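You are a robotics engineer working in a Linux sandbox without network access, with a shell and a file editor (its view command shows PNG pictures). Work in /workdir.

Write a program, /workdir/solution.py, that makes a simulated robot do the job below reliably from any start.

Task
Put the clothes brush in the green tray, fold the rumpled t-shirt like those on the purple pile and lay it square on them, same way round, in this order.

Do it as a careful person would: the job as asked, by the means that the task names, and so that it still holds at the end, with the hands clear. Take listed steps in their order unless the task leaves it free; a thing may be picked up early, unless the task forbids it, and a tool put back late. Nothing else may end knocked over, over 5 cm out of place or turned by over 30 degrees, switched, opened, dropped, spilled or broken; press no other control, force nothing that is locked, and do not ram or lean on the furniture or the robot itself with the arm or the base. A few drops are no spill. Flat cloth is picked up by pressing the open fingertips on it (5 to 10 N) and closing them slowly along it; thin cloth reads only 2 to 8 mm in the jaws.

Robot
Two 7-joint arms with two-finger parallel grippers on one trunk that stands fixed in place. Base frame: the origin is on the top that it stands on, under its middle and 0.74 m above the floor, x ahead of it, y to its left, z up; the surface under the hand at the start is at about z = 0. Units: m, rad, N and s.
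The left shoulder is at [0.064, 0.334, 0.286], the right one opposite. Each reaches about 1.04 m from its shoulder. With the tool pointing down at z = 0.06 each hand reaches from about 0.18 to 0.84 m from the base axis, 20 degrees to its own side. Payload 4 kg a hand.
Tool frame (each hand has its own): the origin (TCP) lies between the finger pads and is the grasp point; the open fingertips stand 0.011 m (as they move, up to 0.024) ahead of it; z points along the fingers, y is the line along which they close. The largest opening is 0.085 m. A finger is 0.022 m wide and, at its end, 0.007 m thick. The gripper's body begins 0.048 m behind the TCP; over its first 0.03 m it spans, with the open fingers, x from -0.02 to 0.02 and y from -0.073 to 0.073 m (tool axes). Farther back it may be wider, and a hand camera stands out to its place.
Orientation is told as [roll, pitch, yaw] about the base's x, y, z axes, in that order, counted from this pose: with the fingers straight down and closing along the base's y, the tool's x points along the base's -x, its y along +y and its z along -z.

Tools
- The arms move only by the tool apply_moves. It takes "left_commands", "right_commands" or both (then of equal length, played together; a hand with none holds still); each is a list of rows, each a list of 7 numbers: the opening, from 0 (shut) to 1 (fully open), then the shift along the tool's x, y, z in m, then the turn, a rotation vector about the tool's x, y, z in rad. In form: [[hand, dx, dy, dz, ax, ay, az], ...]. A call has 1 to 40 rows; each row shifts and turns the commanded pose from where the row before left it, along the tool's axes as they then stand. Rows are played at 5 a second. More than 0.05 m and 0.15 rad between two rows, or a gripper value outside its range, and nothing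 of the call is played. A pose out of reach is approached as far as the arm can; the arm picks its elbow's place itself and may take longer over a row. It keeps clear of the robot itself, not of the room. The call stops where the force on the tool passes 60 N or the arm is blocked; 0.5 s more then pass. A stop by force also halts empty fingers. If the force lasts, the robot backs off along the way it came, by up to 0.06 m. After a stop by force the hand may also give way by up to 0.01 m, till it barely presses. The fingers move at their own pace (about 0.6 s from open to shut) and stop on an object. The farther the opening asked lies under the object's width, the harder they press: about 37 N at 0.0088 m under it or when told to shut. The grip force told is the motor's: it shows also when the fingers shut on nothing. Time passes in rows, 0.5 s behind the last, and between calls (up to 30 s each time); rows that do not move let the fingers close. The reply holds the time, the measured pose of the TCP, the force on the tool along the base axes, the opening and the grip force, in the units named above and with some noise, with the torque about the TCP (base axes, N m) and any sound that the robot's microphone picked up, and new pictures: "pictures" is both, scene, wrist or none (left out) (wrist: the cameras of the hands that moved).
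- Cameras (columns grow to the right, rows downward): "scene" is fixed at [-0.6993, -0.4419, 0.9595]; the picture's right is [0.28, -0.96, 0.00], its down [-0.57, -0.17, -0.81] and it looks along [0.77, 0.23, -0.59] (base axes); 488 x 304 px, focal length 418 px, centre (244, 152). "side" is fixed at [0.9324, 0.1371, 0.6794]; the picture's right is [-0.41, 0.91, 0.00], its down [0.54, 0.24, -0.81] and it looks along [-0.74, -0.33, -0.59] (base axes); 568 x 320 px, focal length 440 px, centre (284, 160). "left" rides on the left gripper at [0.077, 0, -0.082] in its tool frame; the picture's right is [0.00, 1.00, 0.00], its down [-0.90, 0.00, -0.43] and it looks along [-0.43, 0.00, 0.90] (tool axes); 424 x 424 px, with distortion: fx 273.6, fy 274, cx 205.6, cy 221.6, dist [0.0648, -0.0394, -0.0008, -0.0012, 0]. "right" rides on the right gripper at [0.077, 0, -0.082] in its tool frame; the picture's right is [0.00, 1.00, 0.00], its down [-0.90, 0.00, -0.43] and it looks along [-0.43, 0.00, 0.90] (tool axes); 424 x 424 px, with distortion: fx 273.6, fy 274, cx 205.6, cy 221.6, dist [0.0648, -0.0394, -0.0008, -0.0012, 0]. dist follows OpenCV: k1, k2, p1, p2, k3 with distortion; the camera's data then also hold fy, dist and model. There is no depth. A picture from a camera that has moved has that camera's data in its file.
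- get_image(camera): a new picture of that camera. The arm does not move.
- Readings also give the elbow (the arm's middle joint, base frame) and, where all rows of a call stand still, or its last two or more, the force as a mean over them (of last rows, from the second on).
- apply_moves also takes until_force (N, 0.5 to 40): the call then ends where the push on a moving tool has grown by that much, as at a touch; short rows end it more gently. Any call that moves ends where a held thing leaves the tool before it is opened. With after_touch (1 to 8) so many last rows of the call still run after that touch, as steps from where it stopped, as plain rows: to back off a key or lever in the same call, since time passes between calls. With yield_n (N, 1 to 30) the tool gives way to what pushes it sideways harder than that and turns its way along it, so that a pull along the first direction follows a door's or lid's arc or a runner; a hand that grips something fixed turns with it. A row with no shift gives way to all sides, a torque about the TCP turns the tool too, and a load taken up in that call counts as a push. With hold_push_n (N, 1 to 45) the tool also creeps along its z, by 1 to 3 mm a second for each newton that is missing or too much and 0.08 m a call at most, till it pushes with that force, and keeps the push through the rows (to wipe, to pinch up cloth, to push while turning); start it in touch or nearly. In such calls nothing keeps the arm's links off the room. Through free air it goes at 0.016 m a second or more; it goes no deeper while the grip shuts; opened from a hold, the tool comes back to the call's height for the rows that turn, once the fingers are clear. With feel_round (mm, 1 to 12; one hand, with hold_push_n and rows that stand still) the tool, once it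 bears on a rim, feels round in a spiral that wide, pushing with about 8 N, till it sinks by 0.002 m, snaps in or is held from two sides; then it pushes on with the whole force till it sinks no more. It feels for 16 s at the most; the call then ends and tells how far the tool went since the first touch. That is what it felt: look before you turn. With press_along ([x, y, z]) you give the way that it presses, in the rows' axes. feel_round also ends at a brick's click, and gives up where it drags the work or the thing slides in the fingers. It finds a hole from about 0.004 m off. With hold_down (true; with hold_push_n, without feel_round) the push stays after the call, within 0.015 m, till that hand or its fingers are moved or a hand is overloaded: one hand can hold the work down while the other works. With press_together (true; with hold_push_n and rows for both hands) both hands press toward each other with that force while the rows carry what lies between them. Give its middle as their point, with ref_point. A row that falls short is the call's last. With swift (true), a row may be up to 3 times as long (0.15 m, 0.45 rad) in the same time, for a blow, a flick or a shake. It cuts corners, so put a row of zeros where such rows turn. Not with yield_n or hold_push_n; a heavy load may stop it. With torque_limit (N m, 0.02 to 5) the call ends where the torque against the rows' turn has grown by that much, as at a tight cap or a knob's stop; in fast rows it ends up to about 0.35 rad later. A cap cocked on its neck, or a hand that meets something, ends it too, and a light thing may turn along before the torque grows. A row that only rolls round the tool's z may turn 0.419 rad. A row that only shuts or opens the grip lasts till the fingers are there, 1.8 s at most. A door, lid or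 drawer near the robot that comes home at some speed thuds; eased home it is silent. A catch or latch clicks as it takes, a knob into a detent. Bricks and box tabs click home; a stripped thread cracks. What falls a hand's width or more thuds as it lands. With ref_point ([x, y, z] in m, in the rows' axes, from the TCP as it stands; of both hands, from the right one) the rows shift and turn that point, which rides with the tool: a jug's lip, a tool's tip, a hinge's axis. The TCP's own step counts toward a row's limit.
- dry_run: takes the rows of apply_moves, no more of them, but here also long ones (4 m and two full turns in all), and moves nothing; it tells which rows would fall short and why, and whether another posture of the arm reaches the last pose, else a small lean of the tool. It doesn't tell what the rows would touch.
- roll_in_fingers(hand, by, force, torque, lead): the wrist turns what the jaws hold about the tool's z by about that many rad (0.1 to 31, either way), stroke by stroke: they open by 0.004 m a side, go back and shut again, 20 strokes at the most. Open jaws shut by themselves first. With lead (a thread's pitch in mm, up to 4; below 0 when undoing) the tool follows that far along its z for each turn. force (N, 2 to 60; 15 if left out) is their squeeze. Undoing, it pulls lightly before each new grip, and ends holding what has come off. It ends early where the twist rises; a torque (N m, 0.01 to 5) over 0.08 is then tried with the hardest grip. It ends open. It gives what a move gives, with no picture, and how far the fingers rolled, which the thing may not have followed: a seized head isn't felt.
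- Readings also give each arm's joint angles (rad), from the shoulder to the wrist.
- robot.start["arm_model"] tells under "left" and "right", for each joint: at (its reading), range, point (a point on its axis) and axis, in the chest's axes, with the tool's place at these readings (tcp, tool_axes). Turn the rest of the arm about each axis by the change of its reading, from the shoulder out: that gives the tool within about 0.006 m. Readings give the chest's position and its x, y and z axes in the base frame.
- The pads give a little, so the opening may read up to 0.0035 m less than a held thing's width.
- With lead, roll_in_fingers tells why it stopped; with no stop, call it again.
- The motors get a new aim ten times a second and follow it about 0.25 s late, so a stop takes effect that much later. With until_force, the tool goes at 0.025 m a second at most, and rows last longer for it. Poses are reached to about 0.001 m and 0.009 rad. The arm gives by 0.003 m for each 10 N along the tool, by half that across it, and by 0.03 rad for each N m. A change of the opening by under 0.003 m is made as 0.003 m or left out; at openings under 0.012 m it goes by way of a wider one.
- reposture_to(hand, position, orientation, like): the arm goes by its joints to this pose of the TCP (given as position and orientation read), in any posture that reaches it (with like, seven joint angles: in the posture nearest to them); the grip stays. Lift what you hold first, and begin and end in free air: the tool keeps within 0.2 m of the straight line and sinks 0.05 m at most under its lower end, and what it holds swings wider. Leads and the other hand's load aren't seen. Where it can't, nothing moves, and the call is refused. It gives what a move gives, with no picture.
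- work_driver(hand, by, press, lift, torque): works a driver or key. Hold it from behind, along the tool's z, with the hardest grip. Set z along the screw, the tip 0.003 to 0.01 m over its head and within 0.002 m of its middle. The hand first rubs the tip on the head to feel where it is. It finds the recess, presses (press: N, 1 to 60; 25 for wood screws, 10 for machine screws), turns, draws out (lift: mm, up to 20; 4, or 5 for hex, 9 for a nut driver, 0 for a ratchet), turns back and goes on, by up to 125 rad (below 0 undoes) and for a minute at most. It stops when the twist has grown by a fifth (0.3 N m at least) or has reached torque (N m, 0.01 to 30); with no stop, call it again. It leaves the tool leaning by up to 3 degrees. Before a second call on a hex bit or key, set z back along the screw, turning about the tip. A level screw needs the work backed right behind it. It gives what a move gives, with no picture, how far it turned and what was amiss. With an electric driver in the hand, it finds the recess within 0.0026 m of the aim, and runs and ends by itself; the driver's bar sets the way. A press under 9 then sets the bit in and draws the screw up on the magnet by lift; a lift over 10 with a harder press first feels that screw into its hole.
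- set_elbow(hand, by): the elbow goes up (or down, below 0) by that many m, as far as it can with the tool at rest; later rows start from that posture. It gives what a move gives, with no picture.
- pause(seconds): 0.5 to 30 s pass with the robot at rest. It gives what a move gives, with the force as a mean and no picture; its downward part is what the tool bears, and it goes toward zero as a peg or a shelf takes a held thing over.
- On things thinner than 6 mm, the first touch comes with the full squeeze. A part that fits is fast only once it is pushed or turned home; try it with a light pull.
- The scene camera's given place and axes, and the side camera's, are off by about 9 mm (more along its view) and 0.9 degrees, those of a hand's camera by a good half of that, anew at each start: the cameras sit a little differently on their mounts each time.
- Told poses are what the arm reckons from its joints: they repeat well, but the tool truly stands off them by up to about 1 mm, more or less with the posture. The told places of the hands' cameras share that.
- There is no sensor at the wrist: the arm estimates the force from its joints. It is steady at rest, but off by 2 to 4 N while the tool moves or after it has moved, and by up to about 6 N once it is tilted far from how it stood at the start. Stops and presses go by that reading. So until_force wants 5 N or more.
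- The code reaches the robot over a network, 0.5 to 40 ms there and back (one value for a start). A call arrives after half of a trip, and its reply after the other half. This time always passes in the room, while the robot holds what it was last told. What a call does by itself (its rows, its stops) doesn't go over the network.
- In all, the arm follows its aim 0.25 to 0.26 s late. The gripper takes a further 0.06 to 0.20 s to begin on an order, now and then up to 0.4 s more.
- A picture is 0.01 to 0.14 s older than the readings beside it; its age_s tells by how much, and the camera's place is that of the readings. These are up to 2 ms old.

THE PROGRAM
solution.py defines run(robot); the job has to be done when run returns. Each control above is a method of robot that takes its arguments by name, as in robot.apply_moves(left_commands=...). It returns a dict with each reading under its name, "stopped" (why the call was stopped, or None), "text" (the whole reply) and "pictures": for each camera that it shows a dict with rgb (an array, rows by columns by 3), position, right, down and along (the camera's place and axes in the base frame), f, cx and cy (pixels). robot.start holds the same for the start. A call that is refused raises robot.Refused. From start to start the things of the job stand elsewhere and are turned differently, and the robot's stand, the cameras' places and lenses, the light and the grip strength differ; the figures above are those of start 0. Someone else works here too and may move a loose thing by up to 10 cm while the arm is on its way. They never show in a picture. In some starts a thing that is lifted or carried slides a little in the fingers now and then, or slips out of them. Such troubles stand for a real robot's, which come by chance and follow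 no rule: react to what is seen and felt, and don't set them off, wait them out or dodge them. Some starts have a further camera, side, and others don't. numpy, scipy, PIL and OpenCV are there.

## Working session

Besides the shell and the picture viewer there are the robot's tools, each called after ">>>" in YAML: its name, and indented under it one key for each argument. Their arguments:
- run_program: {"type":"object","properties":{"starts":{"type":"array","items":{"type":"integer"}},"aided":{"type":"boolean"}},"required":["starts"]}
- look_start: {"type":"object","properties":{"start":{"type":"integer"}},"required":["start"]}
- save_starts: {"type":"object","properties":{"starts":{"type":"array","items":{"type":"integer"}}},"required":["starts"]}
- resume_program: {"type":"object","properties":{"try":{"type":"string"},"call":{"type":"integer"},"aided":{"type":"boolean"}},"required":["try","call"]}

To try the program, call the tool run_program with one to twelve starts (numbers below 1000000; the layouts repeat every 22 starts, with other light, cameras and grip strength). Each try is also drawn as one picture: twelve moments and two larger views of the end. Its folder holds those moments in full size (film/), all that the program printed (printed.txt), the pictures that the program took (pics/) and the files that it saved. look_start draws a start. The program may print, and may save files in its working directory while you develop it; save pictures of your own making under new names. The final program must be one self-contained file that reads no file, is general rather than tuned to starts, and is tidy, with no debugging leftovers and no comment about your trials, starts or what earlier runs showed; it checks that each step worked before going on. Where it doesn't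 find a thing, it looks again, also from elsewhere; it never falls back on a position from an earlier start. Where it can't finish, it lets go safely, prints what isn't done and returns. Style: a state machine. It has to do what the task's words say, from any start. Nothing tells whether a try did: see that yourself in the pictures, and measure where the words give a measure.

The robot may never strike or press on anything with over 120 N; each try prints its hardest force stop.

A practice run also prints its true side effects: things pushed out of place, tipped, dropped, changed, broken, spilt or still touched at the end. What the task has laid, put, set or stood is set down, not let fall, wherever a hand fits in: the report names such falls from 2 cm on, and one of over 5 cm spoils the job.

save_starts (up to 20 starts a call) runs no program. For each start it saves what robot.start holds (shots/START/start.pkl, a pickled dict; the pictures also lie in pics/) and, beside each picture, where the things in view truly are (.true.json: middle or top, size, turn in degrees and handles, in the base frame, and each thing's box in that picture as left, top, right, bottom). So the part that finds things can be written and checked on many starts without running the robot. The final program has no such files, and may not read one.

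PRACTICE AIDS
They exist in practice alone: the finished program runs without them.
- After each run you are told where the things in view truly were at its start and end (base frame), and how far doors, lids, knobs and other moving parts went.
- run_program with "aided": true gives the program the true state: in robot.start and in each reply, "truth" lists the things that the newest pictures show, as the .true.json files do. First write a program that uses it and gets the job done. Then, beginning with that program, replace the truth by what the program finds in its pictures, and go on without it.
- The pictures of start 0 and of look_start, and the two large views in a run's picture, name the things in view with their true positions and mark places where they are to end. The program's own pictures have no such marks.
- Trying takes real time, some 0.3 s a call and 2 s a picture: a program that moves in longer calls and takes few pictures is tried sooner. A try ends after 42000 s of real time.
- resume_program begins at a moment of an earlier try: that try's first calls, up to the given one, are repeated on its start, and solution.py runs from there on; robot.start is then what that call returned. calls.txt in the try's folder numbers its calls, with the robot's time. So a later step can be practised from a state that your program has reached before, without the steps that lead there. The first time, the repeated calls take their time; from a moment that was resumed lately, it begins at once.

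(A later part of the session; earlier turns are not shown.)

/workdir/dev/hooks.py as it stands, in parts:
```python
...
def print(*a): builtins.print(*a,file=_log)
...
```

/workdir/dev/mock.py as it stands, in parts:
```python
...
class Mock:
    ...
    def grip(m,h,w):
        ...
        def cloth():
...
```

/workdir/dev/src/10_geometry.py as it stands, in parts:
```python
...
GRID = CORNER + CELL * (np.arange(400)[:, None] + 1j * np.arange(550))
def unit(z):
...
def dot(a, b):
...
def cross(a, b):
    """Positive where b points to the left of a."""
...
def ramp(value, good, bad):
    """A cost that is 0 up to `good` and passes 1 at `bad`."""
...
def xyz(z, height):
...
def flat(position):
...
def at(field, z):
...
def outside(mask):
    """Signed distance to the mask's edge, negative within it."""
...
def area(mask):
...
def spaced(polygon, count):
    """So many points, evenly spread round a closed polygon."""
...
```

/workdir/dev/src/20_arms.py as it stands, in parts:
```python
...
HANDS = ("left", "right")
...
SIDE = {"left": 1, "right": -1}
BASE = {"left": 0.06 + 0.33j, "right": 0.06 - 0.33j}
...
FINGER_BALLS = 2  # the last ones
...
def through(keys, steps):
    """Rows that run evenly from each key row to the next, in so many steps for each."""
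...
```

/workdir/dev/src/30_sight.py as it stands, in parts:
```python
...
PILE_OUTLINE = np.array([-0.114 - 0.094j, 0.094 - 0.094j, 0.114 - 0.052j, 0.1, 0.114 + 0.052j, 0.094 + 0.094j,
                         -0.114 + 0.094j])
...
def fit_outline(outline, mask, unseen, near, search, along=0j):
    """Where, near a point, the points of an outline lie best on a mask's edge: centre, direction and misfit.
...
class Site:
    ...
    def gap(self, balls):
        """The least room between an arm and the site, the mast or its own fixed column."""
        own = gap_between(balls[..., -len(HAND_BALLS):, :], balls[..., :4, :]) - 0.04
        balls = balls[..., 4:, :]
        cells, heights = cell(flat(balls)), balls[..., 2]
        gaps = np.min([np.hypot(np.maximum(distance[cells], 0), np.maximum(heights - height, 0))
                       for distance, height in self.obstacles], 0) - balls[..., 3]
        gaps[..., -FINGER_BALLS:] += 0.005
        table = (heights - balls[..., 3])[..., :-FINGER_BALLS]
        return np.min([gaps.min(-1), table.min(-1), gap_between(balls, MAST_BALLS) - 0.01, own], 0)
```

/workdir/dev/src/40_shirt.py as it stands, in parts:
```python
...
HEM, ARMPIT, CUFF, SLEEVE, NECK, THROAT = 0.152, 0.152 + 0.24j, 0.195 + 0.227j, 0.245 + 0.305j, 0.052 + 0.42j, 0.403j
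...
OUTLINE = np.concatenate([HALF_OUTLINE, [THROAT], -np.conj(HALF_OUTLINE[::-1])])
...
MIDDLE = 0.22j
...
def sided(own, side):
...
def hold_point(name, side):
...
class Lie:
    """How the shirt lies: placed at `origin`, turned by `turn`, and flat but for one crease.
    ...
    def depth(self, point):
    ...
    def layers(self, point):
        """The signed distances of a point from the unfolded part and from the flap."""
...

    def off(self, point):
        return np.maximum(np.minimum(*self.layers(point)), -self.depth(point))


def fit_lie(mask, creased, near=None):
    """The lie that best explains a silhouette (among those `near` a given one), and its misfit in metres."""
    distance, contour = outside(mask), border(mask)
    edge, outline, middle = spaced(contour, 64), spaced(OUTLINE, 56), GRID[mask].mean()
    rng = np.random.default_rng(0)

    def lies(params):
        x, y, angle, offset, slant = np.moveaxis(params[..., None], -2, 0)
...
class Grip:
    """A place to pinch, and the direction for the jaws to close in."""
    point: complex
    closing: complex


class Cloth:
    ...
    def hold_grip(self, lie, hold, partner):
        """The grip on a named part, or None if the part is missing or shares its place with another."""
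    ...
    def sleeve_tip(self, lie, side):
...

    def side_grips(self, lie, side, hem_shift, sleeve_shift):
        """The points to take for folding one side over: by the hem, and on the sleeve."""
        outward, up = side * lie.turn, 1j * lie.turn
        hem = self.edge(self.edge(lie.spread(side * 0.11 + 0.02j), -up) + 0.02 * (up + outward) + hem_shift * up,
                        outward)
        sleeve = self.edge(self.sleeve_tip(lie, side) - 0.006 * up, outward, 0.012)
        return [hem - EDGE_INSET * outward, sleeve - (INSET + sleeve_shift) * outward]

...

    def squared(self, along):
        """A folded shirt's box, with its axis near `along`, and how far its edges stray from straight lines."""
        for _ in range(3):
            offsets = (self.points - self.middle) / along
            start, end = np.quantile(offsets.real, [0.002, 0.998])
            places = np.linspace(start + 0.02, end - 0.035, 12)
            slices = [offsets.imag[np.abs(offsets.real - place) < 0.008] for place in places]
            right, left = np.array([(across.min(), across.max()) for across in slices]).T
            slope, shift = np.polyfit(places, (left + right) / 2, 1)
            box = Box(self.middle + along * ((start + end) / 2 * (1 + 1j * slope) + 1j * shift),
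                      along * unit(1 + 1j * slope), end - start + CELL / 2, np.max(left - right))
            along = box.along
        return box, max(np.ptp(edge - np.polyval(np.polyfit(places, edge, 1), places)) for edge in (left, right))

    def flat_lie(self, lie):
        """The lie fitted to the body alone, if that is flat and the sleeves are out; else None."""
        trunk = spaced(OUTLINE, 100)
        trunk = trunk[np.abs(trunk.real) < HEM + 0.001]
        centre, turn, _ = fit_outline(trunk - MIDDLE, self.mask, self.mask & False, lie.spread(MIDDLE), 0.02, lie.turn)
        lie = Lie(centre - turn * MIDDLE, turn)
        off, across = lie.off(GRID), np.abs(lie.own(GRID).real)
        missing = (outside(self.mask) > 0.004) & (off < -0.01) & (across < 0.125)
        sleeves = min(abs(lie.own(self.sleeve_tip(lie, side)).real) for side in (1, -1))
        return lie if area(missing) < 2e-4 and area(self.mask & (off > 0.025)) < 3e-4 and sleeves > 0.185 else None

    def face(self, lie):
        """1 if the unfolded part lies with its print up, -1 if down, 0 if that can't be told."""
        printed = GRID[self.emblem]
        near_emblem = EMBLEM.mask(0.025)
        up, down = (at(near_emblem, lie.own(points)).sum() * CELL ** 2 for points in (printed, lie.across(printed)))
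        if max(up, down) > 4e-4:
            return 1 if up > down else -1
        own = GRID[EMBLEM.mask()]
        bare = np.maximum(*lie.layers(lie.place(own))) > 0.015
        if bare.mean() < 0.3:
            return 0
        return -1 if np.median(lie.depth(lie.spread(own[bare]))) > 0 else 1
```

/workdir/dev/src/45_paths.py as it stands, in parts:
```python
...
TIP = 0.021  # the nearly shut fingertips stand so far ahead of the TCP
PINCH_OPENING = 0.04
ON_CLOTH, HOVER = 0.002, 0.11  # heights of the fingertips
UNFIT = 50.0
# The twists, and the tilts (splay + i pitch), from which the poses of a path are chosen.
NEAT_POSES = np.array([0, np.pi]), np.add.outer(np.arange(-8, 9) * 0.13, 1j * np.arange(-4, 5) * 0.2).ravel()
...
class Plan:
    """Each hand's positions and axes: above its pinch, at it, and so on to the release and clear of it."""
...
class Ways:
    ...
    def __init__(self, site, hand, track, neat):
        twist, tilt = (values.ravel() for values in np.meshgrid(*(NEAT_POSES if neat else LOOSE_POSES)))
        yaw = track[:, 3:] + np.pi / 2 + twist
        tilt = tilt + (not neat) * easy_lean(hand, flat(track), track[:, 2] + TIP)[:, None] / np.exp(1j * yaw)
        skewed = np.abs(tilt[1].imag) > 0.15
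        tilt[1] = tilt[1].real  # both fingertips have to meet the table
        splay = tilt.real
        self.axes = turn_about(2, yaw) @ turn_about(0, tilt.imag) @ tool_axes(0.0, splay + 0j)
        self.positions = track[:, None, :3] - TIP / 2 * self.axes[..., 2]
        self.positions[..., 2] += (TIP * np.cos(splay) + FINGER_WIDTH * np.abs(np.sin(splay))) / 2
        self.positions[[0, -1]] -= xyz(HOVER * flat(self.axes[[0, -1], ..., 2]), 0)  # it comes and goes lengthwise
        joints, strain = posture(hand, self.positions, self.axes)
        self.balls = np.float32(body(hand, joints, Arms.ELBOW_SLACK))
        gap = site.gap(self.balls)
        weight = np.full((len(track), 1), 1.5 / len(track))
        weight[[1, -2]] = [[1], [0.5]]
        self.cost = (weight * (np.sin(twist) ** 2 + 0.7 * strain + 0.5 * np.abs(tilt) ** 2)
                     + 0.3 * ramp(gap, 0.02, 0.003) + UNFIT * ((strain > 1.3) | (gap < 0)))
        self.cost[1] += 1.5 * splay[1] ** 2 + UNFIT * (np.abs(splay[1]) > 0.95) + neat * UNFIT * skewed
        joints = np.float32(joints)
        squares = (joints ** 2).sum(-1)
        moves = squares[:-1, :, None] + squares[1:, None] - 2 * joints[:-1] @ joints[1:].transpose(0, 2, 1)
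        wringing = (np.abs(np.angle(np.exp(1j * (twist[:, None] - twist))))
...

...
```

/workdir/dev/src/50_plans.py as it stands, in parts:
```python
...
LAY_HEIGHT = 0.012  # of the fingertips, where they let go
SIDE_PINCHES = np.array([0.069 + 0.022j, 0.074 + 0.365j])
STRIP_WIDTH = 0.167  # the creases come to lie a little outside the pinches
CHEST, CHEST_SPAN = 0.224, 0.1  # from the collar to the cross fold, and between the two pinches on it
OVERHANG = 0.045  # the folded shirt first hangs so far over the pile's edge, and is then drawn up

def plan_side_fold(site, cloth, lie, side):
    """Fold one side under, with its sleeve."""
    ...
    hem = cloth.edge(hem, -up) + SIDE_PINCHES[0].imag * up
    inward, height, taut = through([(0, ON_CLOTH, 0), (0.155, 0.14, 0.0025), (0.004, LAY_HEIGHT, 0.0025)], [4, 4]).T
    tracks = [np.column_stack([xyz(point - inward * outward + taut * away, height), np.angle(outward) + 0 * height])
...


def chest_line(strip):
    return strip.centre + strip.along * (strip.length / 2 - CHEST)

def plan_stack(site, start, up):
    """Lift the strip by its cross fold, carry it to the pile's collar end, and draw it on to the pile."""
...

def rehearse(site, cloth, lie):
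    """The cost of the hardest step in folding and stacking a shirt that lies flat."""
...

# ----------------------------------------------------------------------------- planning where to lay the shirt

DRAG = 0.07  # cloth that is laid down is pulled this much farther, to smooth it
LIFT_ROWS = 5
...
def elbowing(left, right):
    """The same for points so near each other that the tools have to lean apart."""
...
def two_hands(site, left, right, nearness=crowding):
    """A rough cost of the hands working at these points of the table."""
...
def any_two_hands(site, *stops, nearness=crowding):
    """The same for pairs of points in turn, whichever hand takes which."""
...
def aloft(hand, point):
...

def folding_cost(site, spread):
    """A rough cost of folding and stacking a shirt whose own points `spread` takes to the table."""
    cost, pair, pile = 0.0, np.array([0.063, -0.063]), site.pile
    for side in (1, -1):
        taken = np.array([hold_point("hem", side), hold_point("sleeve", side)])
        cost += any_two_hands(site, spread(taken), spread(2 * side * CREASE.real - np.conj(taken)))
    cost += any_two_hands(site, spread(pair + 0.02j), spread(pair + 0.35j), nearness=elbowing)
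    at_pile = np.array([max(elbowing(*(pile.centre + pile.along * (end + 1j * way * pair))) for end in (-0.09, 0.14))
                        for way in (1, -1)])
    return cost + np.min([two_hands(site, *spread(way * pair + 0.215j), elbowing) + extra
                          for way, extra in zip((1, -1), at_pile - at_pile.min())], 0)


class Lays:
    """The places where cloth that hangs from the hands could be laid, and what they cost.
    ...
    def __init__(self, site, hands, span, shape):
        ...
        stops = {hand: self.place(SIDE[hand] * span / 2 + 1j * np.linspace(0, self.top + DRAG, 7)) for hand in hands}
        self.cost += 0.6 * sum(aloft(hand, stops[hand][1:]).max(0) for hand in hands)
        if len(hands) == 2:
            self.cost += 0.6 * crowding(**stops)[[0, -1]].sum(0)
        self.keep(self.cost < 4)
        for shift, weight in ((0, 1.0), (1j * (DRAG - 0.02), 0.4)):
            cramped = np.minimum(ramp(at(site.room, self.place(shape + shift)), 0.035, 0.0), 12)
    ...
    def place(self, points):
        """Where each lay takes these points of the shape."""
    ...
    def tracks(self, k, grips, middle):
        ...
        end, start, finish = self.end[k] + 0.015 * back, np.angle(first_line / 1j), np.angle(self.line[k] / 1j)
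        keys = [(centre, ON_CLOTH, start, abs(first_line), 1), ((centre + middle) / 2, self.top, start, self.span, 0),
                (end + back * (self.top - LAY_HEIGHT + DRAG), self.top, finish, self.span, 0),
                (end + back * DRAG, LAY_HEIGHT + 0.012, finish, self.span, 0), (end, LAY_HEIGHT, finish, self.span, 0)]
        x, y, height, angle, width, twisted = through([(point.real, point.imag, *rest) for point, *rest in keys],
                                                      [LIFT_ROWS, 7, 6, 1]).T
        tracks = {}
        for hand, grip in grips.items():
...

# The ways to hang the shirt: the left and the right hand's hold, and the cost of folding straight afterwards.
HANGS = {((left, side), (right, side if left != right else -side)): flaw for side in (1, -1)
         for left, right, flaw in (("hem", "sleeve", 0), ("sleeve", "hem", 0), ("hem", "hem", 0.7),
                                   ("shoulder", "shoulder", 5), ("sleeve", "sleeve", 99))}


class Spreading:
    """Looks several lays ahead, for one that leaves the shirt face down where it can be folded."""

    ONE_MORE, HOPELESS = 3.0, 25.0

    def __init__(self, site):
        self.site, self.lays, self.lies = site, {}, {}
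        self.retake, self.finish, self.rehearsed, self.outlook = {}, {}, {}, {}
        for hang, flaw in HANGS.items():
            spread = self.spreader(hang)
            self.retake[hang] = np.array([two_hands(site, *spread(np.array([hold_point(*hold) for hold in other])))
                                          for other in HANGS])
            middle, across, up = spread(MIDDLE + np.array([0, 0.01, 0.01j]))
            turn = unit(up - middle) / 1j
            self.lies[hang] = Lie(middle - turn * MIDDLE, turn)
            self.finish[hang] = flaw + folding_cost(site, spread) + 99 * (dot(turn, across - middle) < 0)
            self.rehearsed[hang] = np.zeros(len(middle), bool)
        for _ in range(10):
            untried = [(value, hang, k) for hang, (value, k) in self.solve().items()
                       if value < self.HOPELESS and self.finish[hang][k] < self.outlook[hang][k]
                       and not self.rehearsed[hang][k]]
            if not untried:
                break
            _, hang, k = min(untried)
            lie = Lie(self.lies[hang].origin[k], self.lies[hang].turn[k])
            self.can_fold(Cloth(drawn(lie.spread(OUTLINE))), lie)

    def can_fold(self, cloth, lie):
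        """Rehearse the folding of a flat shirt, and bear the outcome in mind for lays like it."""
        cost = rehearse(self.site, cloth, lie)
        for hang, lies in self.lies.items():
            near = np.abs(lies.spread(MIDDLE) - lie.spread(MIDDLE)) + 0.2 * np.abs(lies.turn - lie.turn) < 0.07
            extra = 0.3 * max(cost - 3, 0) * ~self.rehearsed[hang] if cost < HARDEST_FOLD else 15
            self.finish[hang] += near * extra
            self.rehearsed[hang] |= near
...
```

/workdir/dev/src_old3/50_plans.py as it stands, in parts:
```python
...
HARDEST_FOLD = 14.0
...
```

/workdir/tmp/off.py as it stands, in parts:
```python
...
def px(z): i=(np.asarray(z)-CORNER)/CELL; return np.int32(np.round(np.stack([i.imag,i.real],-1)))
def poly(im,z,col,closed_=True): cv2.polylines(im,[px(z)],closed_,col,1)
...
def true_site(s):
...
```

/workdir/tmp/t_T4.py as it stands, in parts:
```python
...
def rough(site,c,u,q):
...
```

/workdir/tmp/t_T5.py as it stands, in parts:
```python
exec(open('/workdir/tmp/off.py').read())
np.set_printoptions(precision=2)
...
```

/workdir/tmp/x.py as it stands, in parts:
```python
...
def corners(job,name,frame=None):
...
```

View /workdir/tmp/a.png

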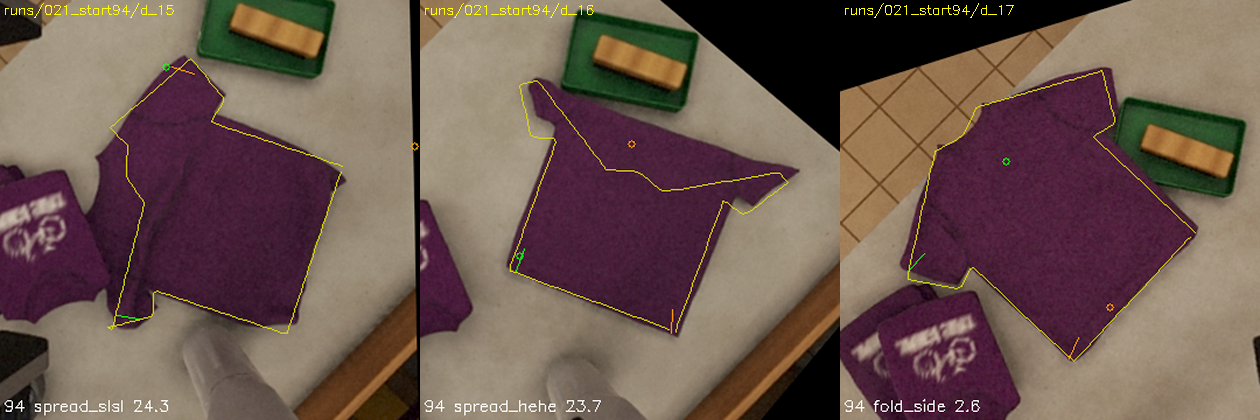

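```bash
cd /workdir && python3 dev/mont.py tmp/a.png 5 300 runs/021_start94/d_0[6-9].png runs/021_start94/d_1[0-5].png; grep -n "pile (" runs/021_start94/log.txt | cut -c1-100;  grep -n "picture 13" -B4 -A62 runs/021_start94/log.txt | grep -v repost | cut -c1-220
```

```text
21:  pile (0.265,-0.050) -132 tray (0.626,-0.448)
189:  pile (0.265,-0.050) -132 tray (0.598,-0.435)
401:  pile (0.265,-0.050) -132 tray (0.603,-0.423)
348-  rehearse (0.561,-0.405) 100 50.0
349-== spread t 736.6
350-  plan left (0.330,-0.364) -> (0.153,-0.168) lean 0.18 max 1.05 end 0.20 cost 25.67
351-  plan right (0.473,-0.623) -> (0.159,-0.467) lean 0.06 max 0.84 end 0.53 cost 25.67
352:picture 13 spread_slhe 25.7
356-   t752.7 +1.1 r1 n1 l [0.345 -0.335 0.133] F[1 -1 0] w39.9 dq[0.0 -0.0 0.0] r [0.473 -0.623 0.133] F[1 1 -1] w40.5 dq[0.0 -0.0 0.0]  
357-   t754.1 +1.4 r1 n3 l [0.330 -0.362 0.054] F[2 -1 0] w39.9 dq[-0.0 0.1 -0.1] r [0.473 -0.624 0.054] F[0 1 -1] w40.5 dq[0.0 -0.0 0.0]  
358-   t755.2 +1.1 r8 n3 l [0.330 -0.362 0.026] F[-0 -1 2] w39.9 dq[-0.0 0.1 -0.1] r [0.474 -0.624 0.025] F[2 1 2] w40.5 dq[0.0 -0.0 0.0]  
359-   t767.1 +11.9 r195 n5 l [0.330 -0.362 0.028] F[1 -2 3] w2.7 dq[-0.0 0.1 -0.1] r [0.475 -0.624 0.027] F[-1 -0 2] w5.7 dq[0.0 -0.0 0.0]  
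360-   t770.2 +3.1 r40 n9 swift l [0.414 -0.329 0.535] F[1 -2 1] w2.7 dq[-0.0 0.1 -0.1] r [0.542 -0.568 0.537] F[1 2 -2] w5.1 dq[0.0 -0.0 0.0]  
361-   t772.2 +2.0 r20 n2 until l [0.407 -0.313 0.536] F[3 -1 2] w2.7 dq[-0.1 0.1 -0.1] r [0.552 -0.583 0.538] F[0 2 -2] w5.1 dq[0.0 -0.0 0.0]  
362-   t778.1 +5.9 r77 n23 swift l [0.154 -0.169 0.033] F[-0 -1 2] w2.7 dq[-0.1 0.2 -0.2] r [0.160 -0.468 0.033] F[-1 0 -0] w5.1 dq[0.1 -0.2 0.1]  
363-   t779.2 +1.1 r12 n1 l [0.154 -0.169 0.033] F[-0 -2 2] w23.7 dq[-0.1 0.2 -0.2] r [0.160 -0.468 0.033] F[0 -0 2] w24.3 dq[0.1 -0.2 0.1]  
364-   t780.9 +1.7 r14 n2 l [0.124 -0.169 0.037] F[1 -2 1] w23.7 dq[-0.1 0.2 -0.2] r [0.130 -0.467 0.036] F[3 0 -0] w24.3 dq[0.2 -0.2 0.2]  
365-   t782.2 +1.3 r6 n4 l [0.140 -0.150 0.143] F[0 -0 0] w23.7 dq[-0.1 0.1 -0.1] r [0.197 -0.485 0.143] F[-2 1 -0] w24.3 dq[0.2 -0.2 0.1]  
366-== inspect t 782.2
369-   t790.2 +1.1 r1 n1 l [0.323 -0.096 0.553] F[1 -1 2] w85.2 dq[0.0 -0.0 0.0]  
371-   t793.6 +0.7 r1 n1 l [0.155 -0.090 0.559] F[1 -3 0] w85.2 dq[0.0 -0.0 0.0]  
372-shirt area 0.1309 box 0.461 x 0.429 print 0.0000 views 2 (0.318,-0.337)
373-  fit False 13.1
374-  fit True 9.4
375-== spread t 793.6
376-  plan left (0.147,-0.176) -> (0.545,-0.258) lean 0.12 max 0.46 end 0.25 cost 22.98
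377-  plan right (0.555,-0.310) -> (0.409,-0.683) lean 0.06 max 0.39 end 0.00 cost 22.98
378-picture 14 spread_slsl 23.0
381-   t806.3 +1.1 r1 n1 l [0.131 -0.158 0.133] F[0 -3 3] w40.5 dq[-0.0 0.0 -0.0] r [0.555 -0.310 0.133] F[0 2 -0] w40.5 dq[-0.0 -0.0 0.0]  
382-   t807.7 +1.4 r1 n3 l [0.147 -0.176 0.054] F[1 -2 1] w40.5 dq[0.0 0.0 -0.0] r [0.555 -0.310 0.053] F[1 -0 1] w40.5 dq[-0.0 0.0 -0.0]  
383-   t809.3 +1.6 r15 n3 l [0.146 -0.177 0.026] F[1 -1 3] w40.5 dq[-0.0 0.0 -0.0] r [0.556 -0.310 0.026] F[0 1 4] w43.2 dq[-0.0 0.0 -0.0]  
384-   t821.4 +12.1 r194 n5 l [0.146 -0.178 0.028] F[1 -1 6] w6.3 dq[-0.0 0.0 -0.0] r [0.555 -0.309 0.026] F[0 1 3] w31.2 dq[-0.0 0.0 -0.0]  
385-   t822.3 +0.9 r14 n7 swift l [0.144 -0.188 0.121] F[-1 -3 3] w5.7 dq[-0.0 0.0 -0.0] r [0.549 -0.322 0.120] F[-1 -0 -1] w31.2 dq[-0.0 -0.0 0.0] miss 273 stopped in row 2 (right hand): the held thing left the tool
386-spread: stopped in row 2 (right hand): the held thing left the tool; the commanded pose is now the measured one
387-   t823.6 +1.3 r11 n1 l [0.143 -0.188 0.122] F[-1 -4 4] w60.3 dq[-0.0 0.0 -0.0]  
391-   t834.5 +0.7 r1 n1 r [0.344 -0.380 0.299] F[-0 -0 -2] w31.2 dq[0.1 -0.1 -0.0]  
392-   t836.2 +1.7 r1 n6 r [0.344 -0.380 0.139] F[1 1 -0] w31.2 dq[-0.0 0.0 -0.0]  
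393-   t841.2 +5.0 r6 n3 until r [0.345 -0.380 0.027] F[-0 0 -0] w31.2 dq[-0.0 -0.0 0.0]  
394-   t842.1 +0.9 r7 n1 l [0.223 0.582 0.460] F[-1 -1 1] w60.3 dq[0.0 -0.0 -0.0] r [0.345 -0.380 0.026] F[-0 0 -1] w61.2 dq[-0.0 -0.0 0.0]  
395-   t843.6 +1.5 r5 n5 r [0.344 -0.380 0.199] F[1 -1 -4] w60.9 dq[0.0 -0.0 0.0]  
396-== inspect t 843.6
400-   t854.0 +1.1 r1 n1 l [0.348 -0.139 0.553] F[0 -1 1] w85.2 dq[0.0 -0.1 0.0]  
401-  pile (0.265,-0.050) -132 tray (0.603,-0.423)
403-   t857.4 +0.7 r1 n1 l [0.154 -0.090 0.559] F[0 -2 0] w85.2 dq[0.1 -0.1 0.0]  
404-shirt area 0.1274 box 0.477 x 0.410 print 0.0001 views 2 (0.301,-0.332)
405-  fit False 16.9
406-  fit True 9.6
407-== spread t 857.4
408-  rehearse (0.508,-0.204) 45 6.9
409-  rehearse (0.553,-0.214) 37 10.1
410-  rehearse (0.306,-0.440) -100 15.3
411-  rehearse (0.368,-0.322) 8 7.9
412-  rehearse (0.472,-0.182) 35 50.0
413-  rehearse (0.371,-0.367) 17 50.0
414-  rehearse (0.351,-0.290) -143 10.8
```

View /workdir/tmp/a.png

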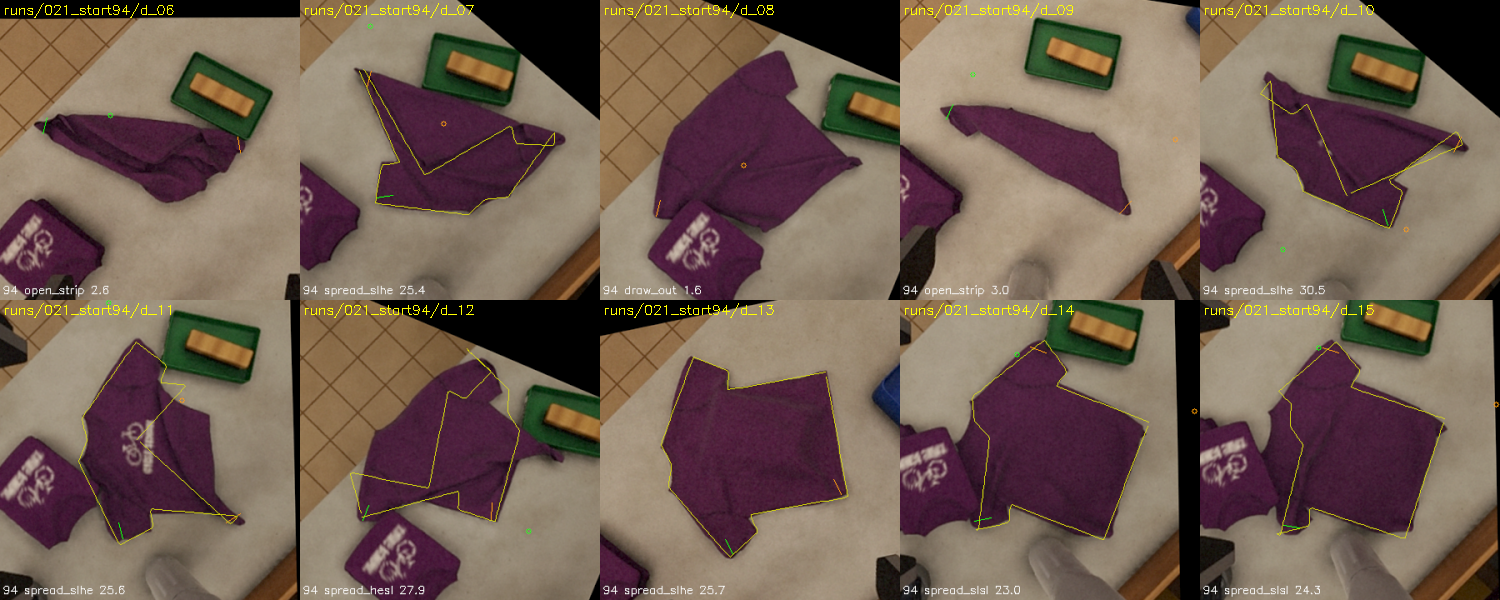

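```bash
cd /workdir && python3 - <<'EOF'
import re
def sub(path, old, new):
    s=open(path).read(); assert s.count(old)==1,(path,old[:60],s.count(old)); open(path,'w').write(s.replace(old,new))
def cut(path, start, end, new=''):
    s=open(path).read(); i=s.index(start); j=s.index(end,i) if end else len(s); open(path,'w').write(s[:i]+new+s[j:])

p='dev/src/30_sight.py'
sub(p,"        gaps[..., -FINGER_BALLS:] += 0.005\n","")

p='dev/src/40_shirt.py'
cut(p,"    def side_grips(","    def squared(")
cut(p,"    def flat_lie(","    def face(",'''    def trunk_lie(self, lie, folded=0):
        """The lie fitted to the edges of the body alone, leaving out a side that is folded."""
        trunk = spaced(OUTLINE, 100)
        trunk = trunk[(np.abs(trunk.real) < HEM + 0.001) & (folded * trunk.real < 0.06)]
        centre, turn, _ = fit_outline(trunk - MIDDLE, self.mask, self.mask & False, lie.spread(MIDDLE), 0.02, lie.turn)
        return Lie(centre - turn * MIDDLE, turn)

    def is_flat(self, lie):
        """Whether the body lies flat, with the sleeves at least partly out."""
        off, across = lie.off(GRID), np.abs(lie.own(GRID).real)
        missing = (outside(self.mask) > 0.004) & (off < -0.01) & (across < 0.125)
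        sleeves = min(abs(lie.own(self.sleeve_tip(lie, side)).real) for side in (1, -1))
        return area(missing) < 2e-4 and area(self.mask & (off > 0.025)) < 3e-4 and sleeves > 0.165

    def side_edge(self, lie, side):
        """How far the cloth reaches out to one side, at several places from the hem to the shoulder."""
        own = lie.own(self.points)
        return np.array([(side * own.real)[np.abs(own.imag - y) < 0.012].max(initial=0)
                         for y in np.linspace(0.03, 0.37, 15)])

''')
sub(p,'''    point: complex
    closing: complex
''','''    point: complex
    closing: complex
    height: float = 0.002  # of the fingertips
''')
sub(p,'''    def off(self, point):
        return np.maximum(np.minimum(*self.layers(point)), -self.depth(point))
''','''    def off(self, point):
        return np.maximum(np.minimum(*self.layers(point)), -self.depth(point))

    def falls_open(self, first, second):
        """Whether the shirt's body is rid of the crease when it hangs from these two of its own points."""
        if self.depth(self.spread(np.array([HEM, -HEM, ARMPIT + 0.1j, -np.conj(ARMPIT + 0.1j), THROAT]))).min() > -0.015:
            return True
        sides, line = np.sign(self.depth(self.spread(np.array([first, second])))), unit(second - first)
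        down = self.turn * 1j * line * np.sign(cross(line, MIDDLE - first))
        return sides[0] != sides[1] or sides[0] * cross(self.ridge, down) < -0.4
''')

p='dev/src/45_paths.py'
sub(p,'''PINCH_OPENING = 0.04
ON_CLOTH, HOVER = 0.002, 0.11  # heights of the fingertips
''','''ON_CLOTH, HOVER = 0.002, 0.11  # heights of the fingertips
SWEEP = 0.03  # the opened fingers stroke so far on, to flatten the pleat that they held
''')
sub(p,'''        gap = site.gap(self.balls)
''','''        gap = site.gap(self.balls)
        gap[-2] = np.minimum(gap[-2], site.gap(self.balls[-2] + [*xyz(SWEEP * unit(flat(track[-2] - track[-3])), 0), 0]))
''')

p='dev/src/50_plans.py'
sub(p,"SIDE_PINCHES = np.array([0.069 + 0.022j, 0.074 + 0.365j])\n","SIDE_PINCHES, SIDE_SWING = np.array([0.069 + 0.022j, 0.074 + 0.365j]), 0.155\n")
sub(p,"through([(0, ON_CLOTH, 0), (0.155, 0.14, 0.0025), (0.004, LAY_HEIGHT, 0.0025)], [4, 4]).T","through([(0, ON_CLOTH, 0), (SIDE_SWING, 0.14, 0.0025), (0.004, LAY_HEIGHT, 0.0025)],\n                                   [4, 4]).T")
cut(p,"def chest_line(","def plan_stack(")
cut(p,"def rehearse(","# ----------------------------------------------------------------------------- planning where")
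sub(p,"OVERHANG = 0.045 ","HARDEST_FOLD = 20.0  # a plan that costs more is not worth trying\nOVERHANG = 0.045 ")
cut(p,"def folding_cost(","class Lays:",'''def folding_cost(site, spread):
    """A rough cost of folding and stacking a shirt whose own points `spread` takes to the table."""
    pair, pile = np.array([0.5, -0.5]) * CHEST_SPAN, site.pile
    sides = sum(any_two_hands(site, spread(sided(SIDE_PINCHES, side)), spread(sided(SIDE_PINCHES - SIDE_SWING, side)))
                for side in (1, -1))
    at_pile = np.array([max(elbowing(*(pile.centre + pile.along * (end + 1j * way * pair))) for end in (-0.09, 0.14))
                        for way in (1, -1)])
    return sides + np.min([two_hands(site, *spread(1j * (NECK.imag - CHEST) - way * pair), elbowing) + extra
                           for way, extra in zip((1, -1), at_pile - at_pile.min())], 0)


''')
sub(p,'''        self.cost += 0.6 * sum(aloft(hand, stops[hand][1:]).max(0) for hand in hands)
''','''        self.cost += 0.6 * sum(aloft(hand, stops[hand][1:]).max(0) for hand in hands)
        for hand in hands:
            skimmed = self.place(SIDE[hand] * span / 2 + 1j * np.linspace(0.015 - SWEEP, DRAG + 0.04, 5))
            self.cost += ramp(at(site.room, skimmed).min(0), 0.05, 0.02)
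''')
sub(p,'''        keys = [(centre, ON_CLOTH, start, abs(first_line), 1), ((centre + middle) / 2, self.top, start, self.span, 0),
                (end + back * (self.top - LAY_HEIGHT + DRAG), self.top, finish, self.span, 0),
                (end + back * DRAG, LAY_HEIGHT + 0.012, finish, self.span, 0), (end, LAY_HEIGHT, finish, self.span, 0)]
        x, y, height, angle, width, twisted = through([(point.real, point.imag, *rest) for point, *rest in keys],
                                                      [LIFT_ROWS, 7, 6, 1]).T
''','''        low = min(grip.height for grip in grips.values())
        keys = [(centre, low, start, abs(first_line), 1), ((centre + middle) / 2, self.top + low, start, self.span, 0)]
        keys += [(end + back * behind, LAY_HEIGHT + height, finish, self.span, 0) for behind, height in (
            (self.top - LAY_HEIGHT + DRAG, self.top - LAY_HEIGHT), (DRAG + 0.07, 0.08), (DRAG, 0.012), (0, 0))]
        x, y, height, angle, width, twisted = through([(point.real, point.imag, *rest) for point, *rest in keys],
                                                      [LIFT_ROWS, 7, 4, 3, 2]).T
''')
cut(p,"# The ways to hang the shirt",None,'''# The ways to hang the shirt: the left and the right hand's hold, and the cost of folding straight afterwards.
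HANGS = {((left, side), (right, side if left != right else -side)): flaw for side in (1, -1)
         for left, right, flaw in (("hem", "hem", 0), ("hem", "sleeve", 1), ("sleeve", "hem", 1),
                                   ("shoulder", "shoulder", 3), ("sleeve", "sleeve", 99))}


class Spreading:
    """Looks several lays ahead, for one that leaves the shirt face up where it can be folded and stacked."""

    ONE_MORE, HOPELESS, REHEARSALS = 3.0, 25.0, 20

    def __init__(self, site):
        self.site, self.lays, self.lies = site, {}, {}
        self.retake, self.rough, self.rehearsed, self.trouble = {}, {}, {}, {}
        for hang, flaw in HANGS.items():
            spread = self.spreader(hang)
            self.retake[hang] = np.array([two_hands(site, *spread(np.array([hold_point(*hold) for hold in other])))
                                          for other in HANGS])
            middle, across, up = spread(MIDDLE + np.array([0, 0.01, 0.01j]))
            turn = unit(up - middle) / 1j
            self.lies[hang] = Lie(middle - turn * MIDDLE, turn)
            self.rough[hang] = flaw + folding_cost(site, spread) + 99 * (dot(turn, across - middle) < 0)
            self.rehearsed[hang], self.trouble[hang] = np.zeros((2, len(middle)))
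        for _ in range(self.REHEARSALS):
            costs = {hang: np.append(self.lays[self.kind(hang)].cost + self.finish(hang, doubt=0)
                                     + 99 * (self.rehearsed[hang] > 1), self.HOPELESS) for hang in HANGS}
            hang = min(HANGS, key=lambda hang: costs[hang].min())
            if costs[hang].min() < self.HOPELESS:
                origin, turn = (values[costs[hang].argmin()] for values in (self.lies[hang].origin, self.lies[hang].turn))
                for askew in np.exp([-0.15j, 0, 0.15j]):
                    self.rehearse(Lie(origin + turn * MIDDLE * (1 - askew), turn * askew))

    def rehearse(self, lie, least=0.0):
        """Plan the stacking of a shirt that lies so, and bear the outcome in mind for lays like it."""
        cost = max(plan_stack(self.site, lie.spread(1j * (NECK.imag - CHEST)), 1j * lie.turn).cost, least)
        for hang, lies in self.lies.items():
            unlike = np.abs(lies.spread(MIDDLE) - lie.spread(MIDDLE)) + 0.2 * np.abs(lies.turn - lie.turn)
            weight = np.exp(-(unlike / 0.06) ** 2)
            self.rehearsed[hang] += weight
            self.trouble[hang] += weight * (0.3 * max(cost - 3, 0) if cost < HARDEST_FOLD else 12)
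        return cost

    def can_fold(self, cloth, lie):
        sides = max(plan_side_fold(self.site, cloth, lie, side).cost for side in (1, -1))
        return self.rehearse(lie, sides) < HARDEST_FOLD

    def finish(self, hang, doubt=8.0):
        """The cost of folding and stacking after each lay; `doubt` is added where that was not rehearsed."""
        return self.rough[hang] + (self.trouble[hang] + 0.2 * doubt) / (self.rehearsed[hang] + 0.2)

    def solve(self):
        """The cost of what follows each lay: if the shirt is hung again, and if it may be folded at once."""
        best, again, outlook = dict.fromkeys(HANGS, self.HOPELESS), {}, {}
        for _ in range(5):
            for hang in HANGS:
                again[hang] = self.ONE_MORE + (self.retake[hang] + [[value] for value in best.values()]).min(0)
                outlook[hang] = np.minimum(again[hang], 0.7 * self.finish(hang) + 0.3 * again[hang])
                best[hang] = (self.lays[self.kind(hang)].cost + outlook[hang]).min(initial=self.HOPELESS)
        return again, outlook

    @staticmethod
    def kind(hang):
        return hang[0][0], hang[1][0]

    def spreader(self, hang):
        """The function that takes points of the face-up shirt to where each lay of this hang puts them."""
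        left, right = (hold_point(*hold) for hold in hang)

        def hanging(own):
            point = (own - (left + right) / 2) / unit(left - right)
            return point.real + 1j * np.abs(point.imag)

        if self.kind(hang) not in self.lays:
            outline = spaced(OUTLINE, 36)
            shape = hanging(np.concatenate([OUTLINE, outline, MIDDLE + 0.55 * (outline[::2] - MIDDLE)]))
            shape = np.clip(shape.real, -0.225, 0.225) + 1j * shape.imag  # free sleeves droop
            self.lays[self.kind(hang)] = Lays(self.site, HANDS, abs(left - right), shape)
        return lambda own: self.lays[self.kind(hang)].place(hanging(own))

    def plan(self, cloth, lie, recent):
        """The next hang and its plan; hangs like the `recent` ones are the less likely to help."""
        face, options, best = cloth.face(lie), [], (None, Plan())
        if_creased, if_smooth = self.solve()
        for hang in HANGS:
            grips = cloth.hold_grip(lie, *hang), cloth.hold_grip(lie, *hang[::-1])
            if all(grips):
                mirrored = tuple((name, -side) for name, side in hang)
                opens = lie.falls_open(*(hold_point(*hold) for hold in hang))
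                after = if_smooth if opens else if_creased
                outlook = (((1 + face) * after[hang] + (1 - face) * after[mirrored]) / 2 + 2 * (not opens)
                           + 0.8 * sum(set(self.kind(hang)) == set(self.kind(other)) for other in recent)
                           + 0.5 * two_hands(self.site, grips[0].point, grips[1].point))
                lays = self.lays[self.kind(hang)]
                options.append(((lays.cost + outlook).min(initial=UNFIT), hang, lays, grips, outlook))
        for estimate, hang, lays, grips, outlook in sorted(options, key=lambda option: option[0]):
            if estimate + 2 < best[1].cost:
                plan = lays.plan(dict(zip(HANDS, grips)), cloth.middle, outlook)
                best = (hang, plan) if plan.cost < best[1].cost else best
        return best


''')
EOF
cat > tmp/t_sp.py <<'EOF'
exec(open('/workdir/tmp/off.py').read())
ims=[]
for s in map(int,sys.argv[2:]):
    site=true_site(s); t=time.time(); log=[]
    class S(Spreading):
        def rehearse(self,lie,least=0.0): c=super().rehearse(lie,least); log.append(c); return c
    st=S(site); again,out=st.solve(); R=[]
    for hang in HANGS:
        L=st.lays[st.kind(hang)]; c=L.cost+st.finish(hang)
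        if len(c): k=c.argmin(); R.append((c[k],hang,k,L.cost[k],st.rough[hang][k],(L.cost+out[hang]).min()))
    R.sort(key=lambda r:r[0]); im=np.where(site.surface[...,None],[200,200,200],[90,140,170]).astype('u1'); im[site.obstacles[0][0]<0]=(30,60,110)
    poly(im,site.pile.centre+site.pile.along*PILE_OUTLINE,(140,30,140)); poly(im,site.tray.corners(),(40,160,40))
    for b in BASE.values(): cv2.circle(im,px(b).tolist(),12,(0,0,0),1)
    for r,col in zip(R[2::-1],[(255,0,0),(0,160,255),(0,0,255)]):
        l=st.lies[r[1]]; poly(im,Lie(l.origin[r[2]],l.turn[r[2]]).spread(OUTLINE),col)
    im=up(im)[40:320,50:500].copy(); cv2.putText(im,str(s),(3,20),0,0.7,(0,0,0),2); cv2.imwrite('/workdir/tmp/w/sp_%02d.png'%s,im)
    print(s,'%.0fs'%(time.time()-t),'ok %d/%d'%(sum(c<20 for c in log),len(log)),*['%s%s%+d %.1f(%.1f+%.1f)@%.0f v%.1f'%(r[1][0][0][:2],r[1][1][0][:2],r[1][0][1],r[0],r[3],r[4],np.degrees(np.angle(1j*st.lies[r[1]].turn[r[2]])),r[5]) for r in R[:3]],flush=True)
EOF
export OMP_NUM_THREADS=1 OPENBLAS_NUM_THREADS=1; (python3 tmp/t_sp.py a 0 1 2 3 4 5 6 7 8 9 10 > tmp/s1.txt 2>&1 & python3 tmp/t_sp.py b 11 12 13 14 15 16 17 18 19 20 21 > tmp/s2.txt 2>&1; wait); cat tmp/s1.txt tmp/s2.txt; python3 dev/mont.py tmp/a.png 4 390 tmp/w/sp_*.png
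```

```text
0 24s ok 58/60 hehe-1 1.0(0.2+0.2)@18 v2.4 hesl+1 2.2(0.6+1.0)@-55 v3.4 slhe-1 3.0(0.6+1.9)@82 v4.2
1 26s ok 53/60 hehe-1 3.0(0.5+1.9)@18 v4.7 slhe+1 6.3(3.0+2.4)@26 v7.8 slhe-1 6.4(1.4+4.4)@91 v8.0
2 27s ok 43/60 hesl+1 6.6(4.6+1.8)@-127 v10.2 shsh+1 7.0(3.1+3.5)@-126 v9.7 hesl-1 7.6(4.8+2.4)@-143 v11.0
3 5s ok 2/15 shsh+1 22.9(9.1+8.3)@99 v27.6 hesl-1 30.6(7.7+11.2)@-179 v32.2 slhe+1 33.3(11.7+13.6)@-172 v35.4
4 22s ok 31/60 hehe+1 2.7(1.3+0.9)@-153 v4.6 shsh+1 5.0(1.0+3.1)@-144 v6.0 hehe-1 5.8(3.6+1.5)@99 v7.5
5 26s ok 39/60 shsh+1 7.5(2.7+4.2)@171 v10.1 slhe+1 9.2(5.2+2.4)@134 v12.2 slhe-1 9.6(6.2+2.9)@100 v13.5
6 24s ok 42/60 shsh+1 8.7(4.2+4.1)@-135 v12.8 hesl-1 9.5(6.6+2.5)@-143 v14.0 hesl+1 13.2(10.5+2.2)@-118 v18.7
7 24s ok 46/60 hehe+1 5.6(3.8+0.7)@135 v8.4 shsh+1 6.1(1.9+3.9)@-135 v8.2 hesl-1 7.0(4.3+2.4)@-143 v9.6
8 18s ok 29/60 slhe-1 7.3(4.5+1.9)@73 v10.5 shsh-1 7.7(2.4+3.2)@63 v10.1 hehe-1 8.5(3.1+1.1)@45 v10.8
9 26s ok 48/60 shsh+1 4.8(0.6+3.2)@-126 v6.4 hehe+1 6.0(4.9+0.2)@-126 v8.5 hesl+1 6.6(4.1+1.3)@-118 v8.7
10 22s ok 50/60 hehe-1 3.5(0.8+1.2)@27 v5.4 hesl+1 4.2(1.3+1.7)@-37 v6.1 slhe-1 5.6(1.6+2.7)@19 v7.1
11 23s ok 39/60 shsh+1 7.9(2.9+4.7)@-126 v11.4 hesl-1 8.8(5.2+3.2)@-125 v12.6 hesl+1 9.2(5.2+3.5)@-100 v12.9
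12 23s ok 40/60 shsh+1 7.5(2.9+4.3)@-144 v10.9 hesl-1 8.7(6.3+2.1)@-143 v12.6 hesl+1 13.9(10.8+2.2)@-127 v18.2
13 22s ok 43/60 hehe+1 5.1(3.3+0.9)@144 v7.8 hesl+1 6.1(3.8+1.9)@-109 v9.3 shsh+1 6.6(1.6+4.6)@-135 v8.4
14 26s ok 37/60 shsh+1 7.6(3.2+3.9)@171 v10.5 slhe+1 9.4(5.2+2.7)@134 v13.0 slhe-1 10.2(7.3+2.4)@109 v13.8
15 19s ok 37/60 hehe+1 2.4(1.4+0.4)@-144 v4.2 hehe-1 4.9(1.9+2.2)@90 v6.3 shsh+1 5.2(0.8+3.2)@-144 v6.0
16 21s ok 57/60 hehe-1 1.3(0.8+0.0)@-36 v3.0 hesl+1 1.8(0.3+1.0)@-37 v3.2 slhe-1 3.1(0.5+2.1)@82 v4.8
17 22s ok 51/60 hehe+1 4.1(3.1+0.3)@-117 v6.7 shsh+1 4.7(0.8+3.1)@-117 v6.5 hesl+1 5.8(4.0+1.0)@-118 v8.1
18 22s ok 60/60 hehe-1 0.5(0.2+0.0)@27 v1.9 slhe-1 2.2(0.8+1.0)@37 v3.3 hesl+1 2.5(0.7+1.2)@-28 v3.6
19 24s ok 48/60 hehe-1 2.7(1.0+1.3)@-27 v4.7 slhe-1 5.3(1.9+2.3)@55 v6.7 hesl-1 5.8(2.7+2.7)@-26 v7.6
20 21s ok 54/60 hehe-1 2.4(0.7+1.2)@0 v4.4 hesl+1 3.2(1.0+1.8)@-28 v5.3 slhe-1 3.8(1.1+2.1)@1 v5.5
21 18s ok 37/60 slhe-1 6.5(2.9+3.1)@100 v9.5 slhe+1 7.3(1.9+2.9)@143 v9.4 shsh+1 7.8(1.5+4.6)@162 v9.7
```

View /workdir/tmp/a.png

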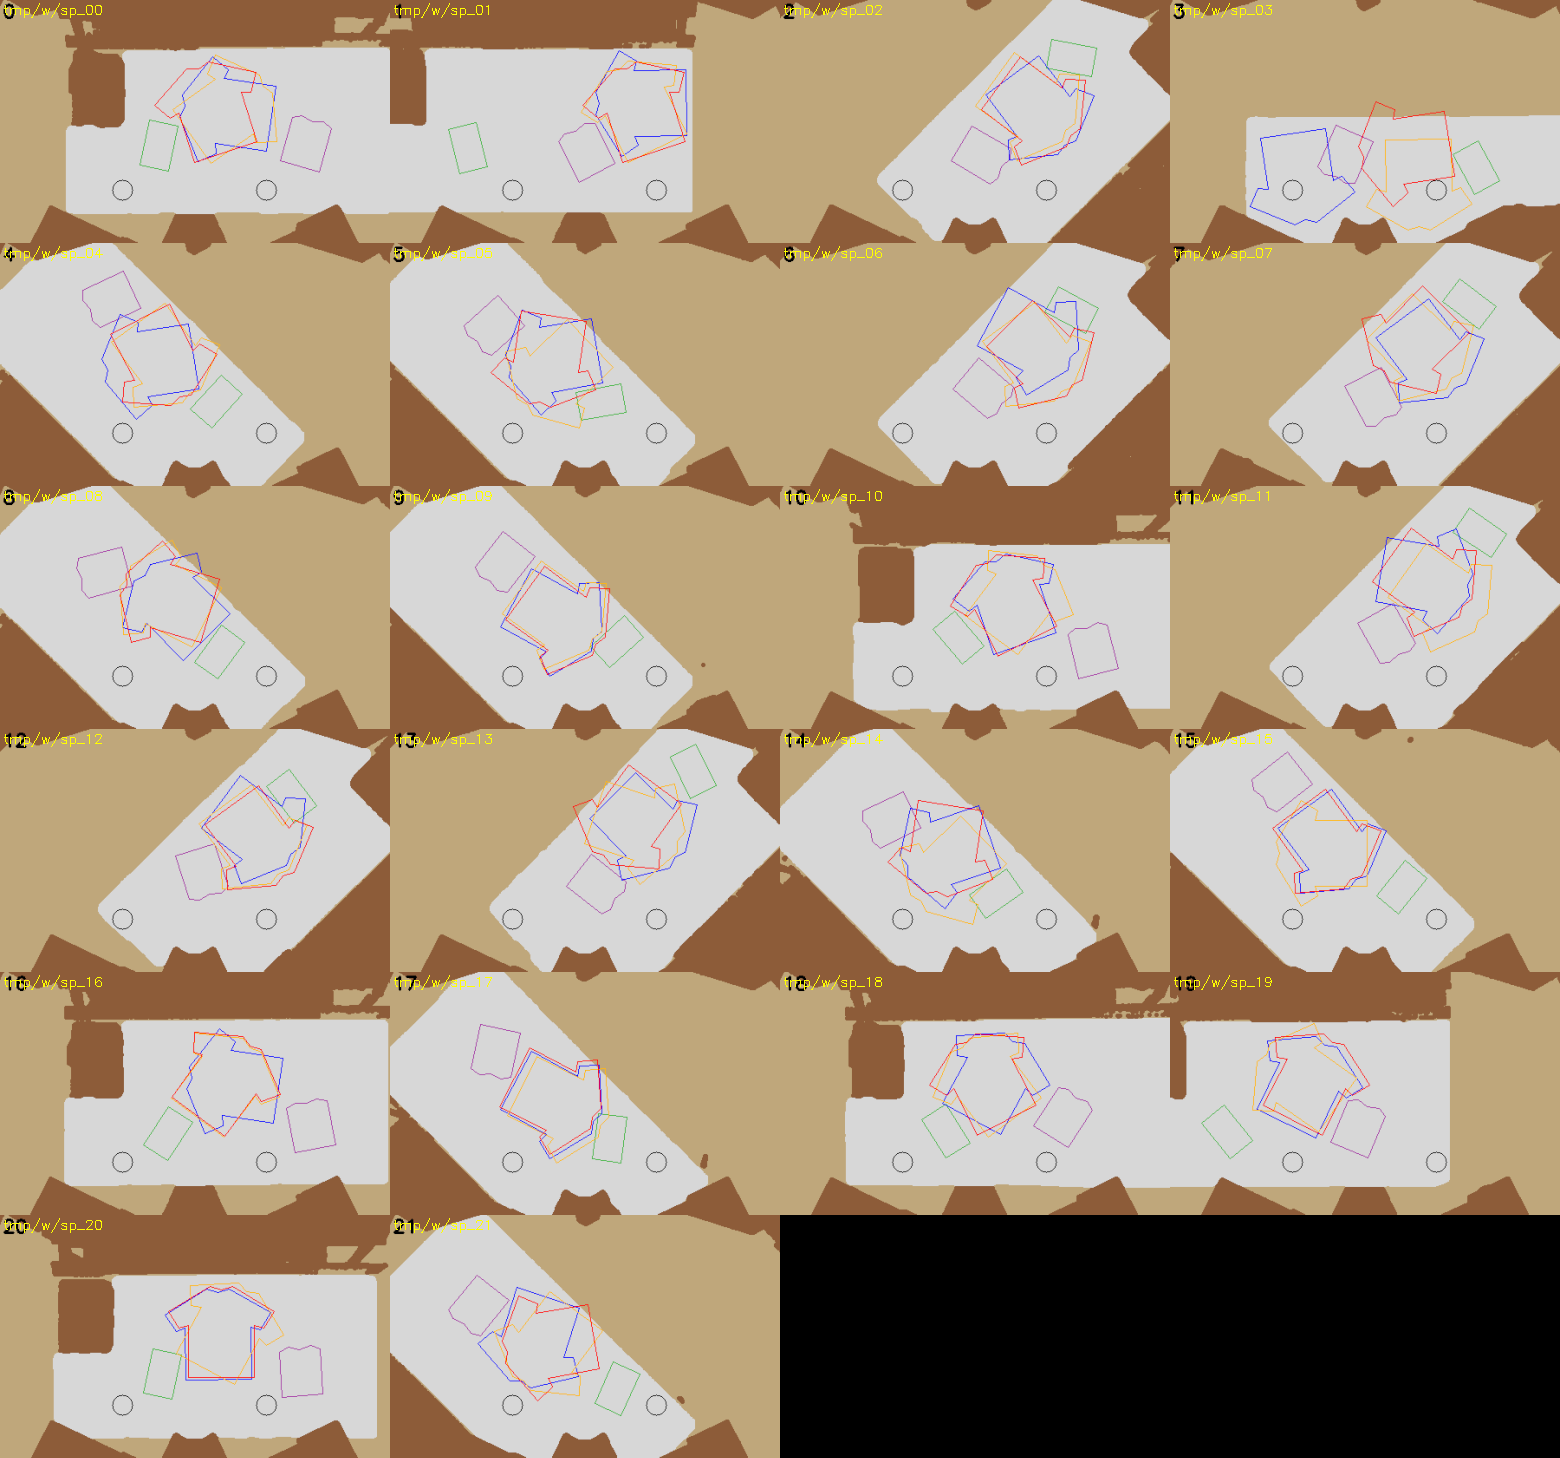

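```bash
cd /workdir && python3 dev/after.py 021 shsh 4 330; cp tmp/a.png tmp/b.png; python3 dev/after.py 021 'hesl|slhe' 9 175
```

```text
9
44
```

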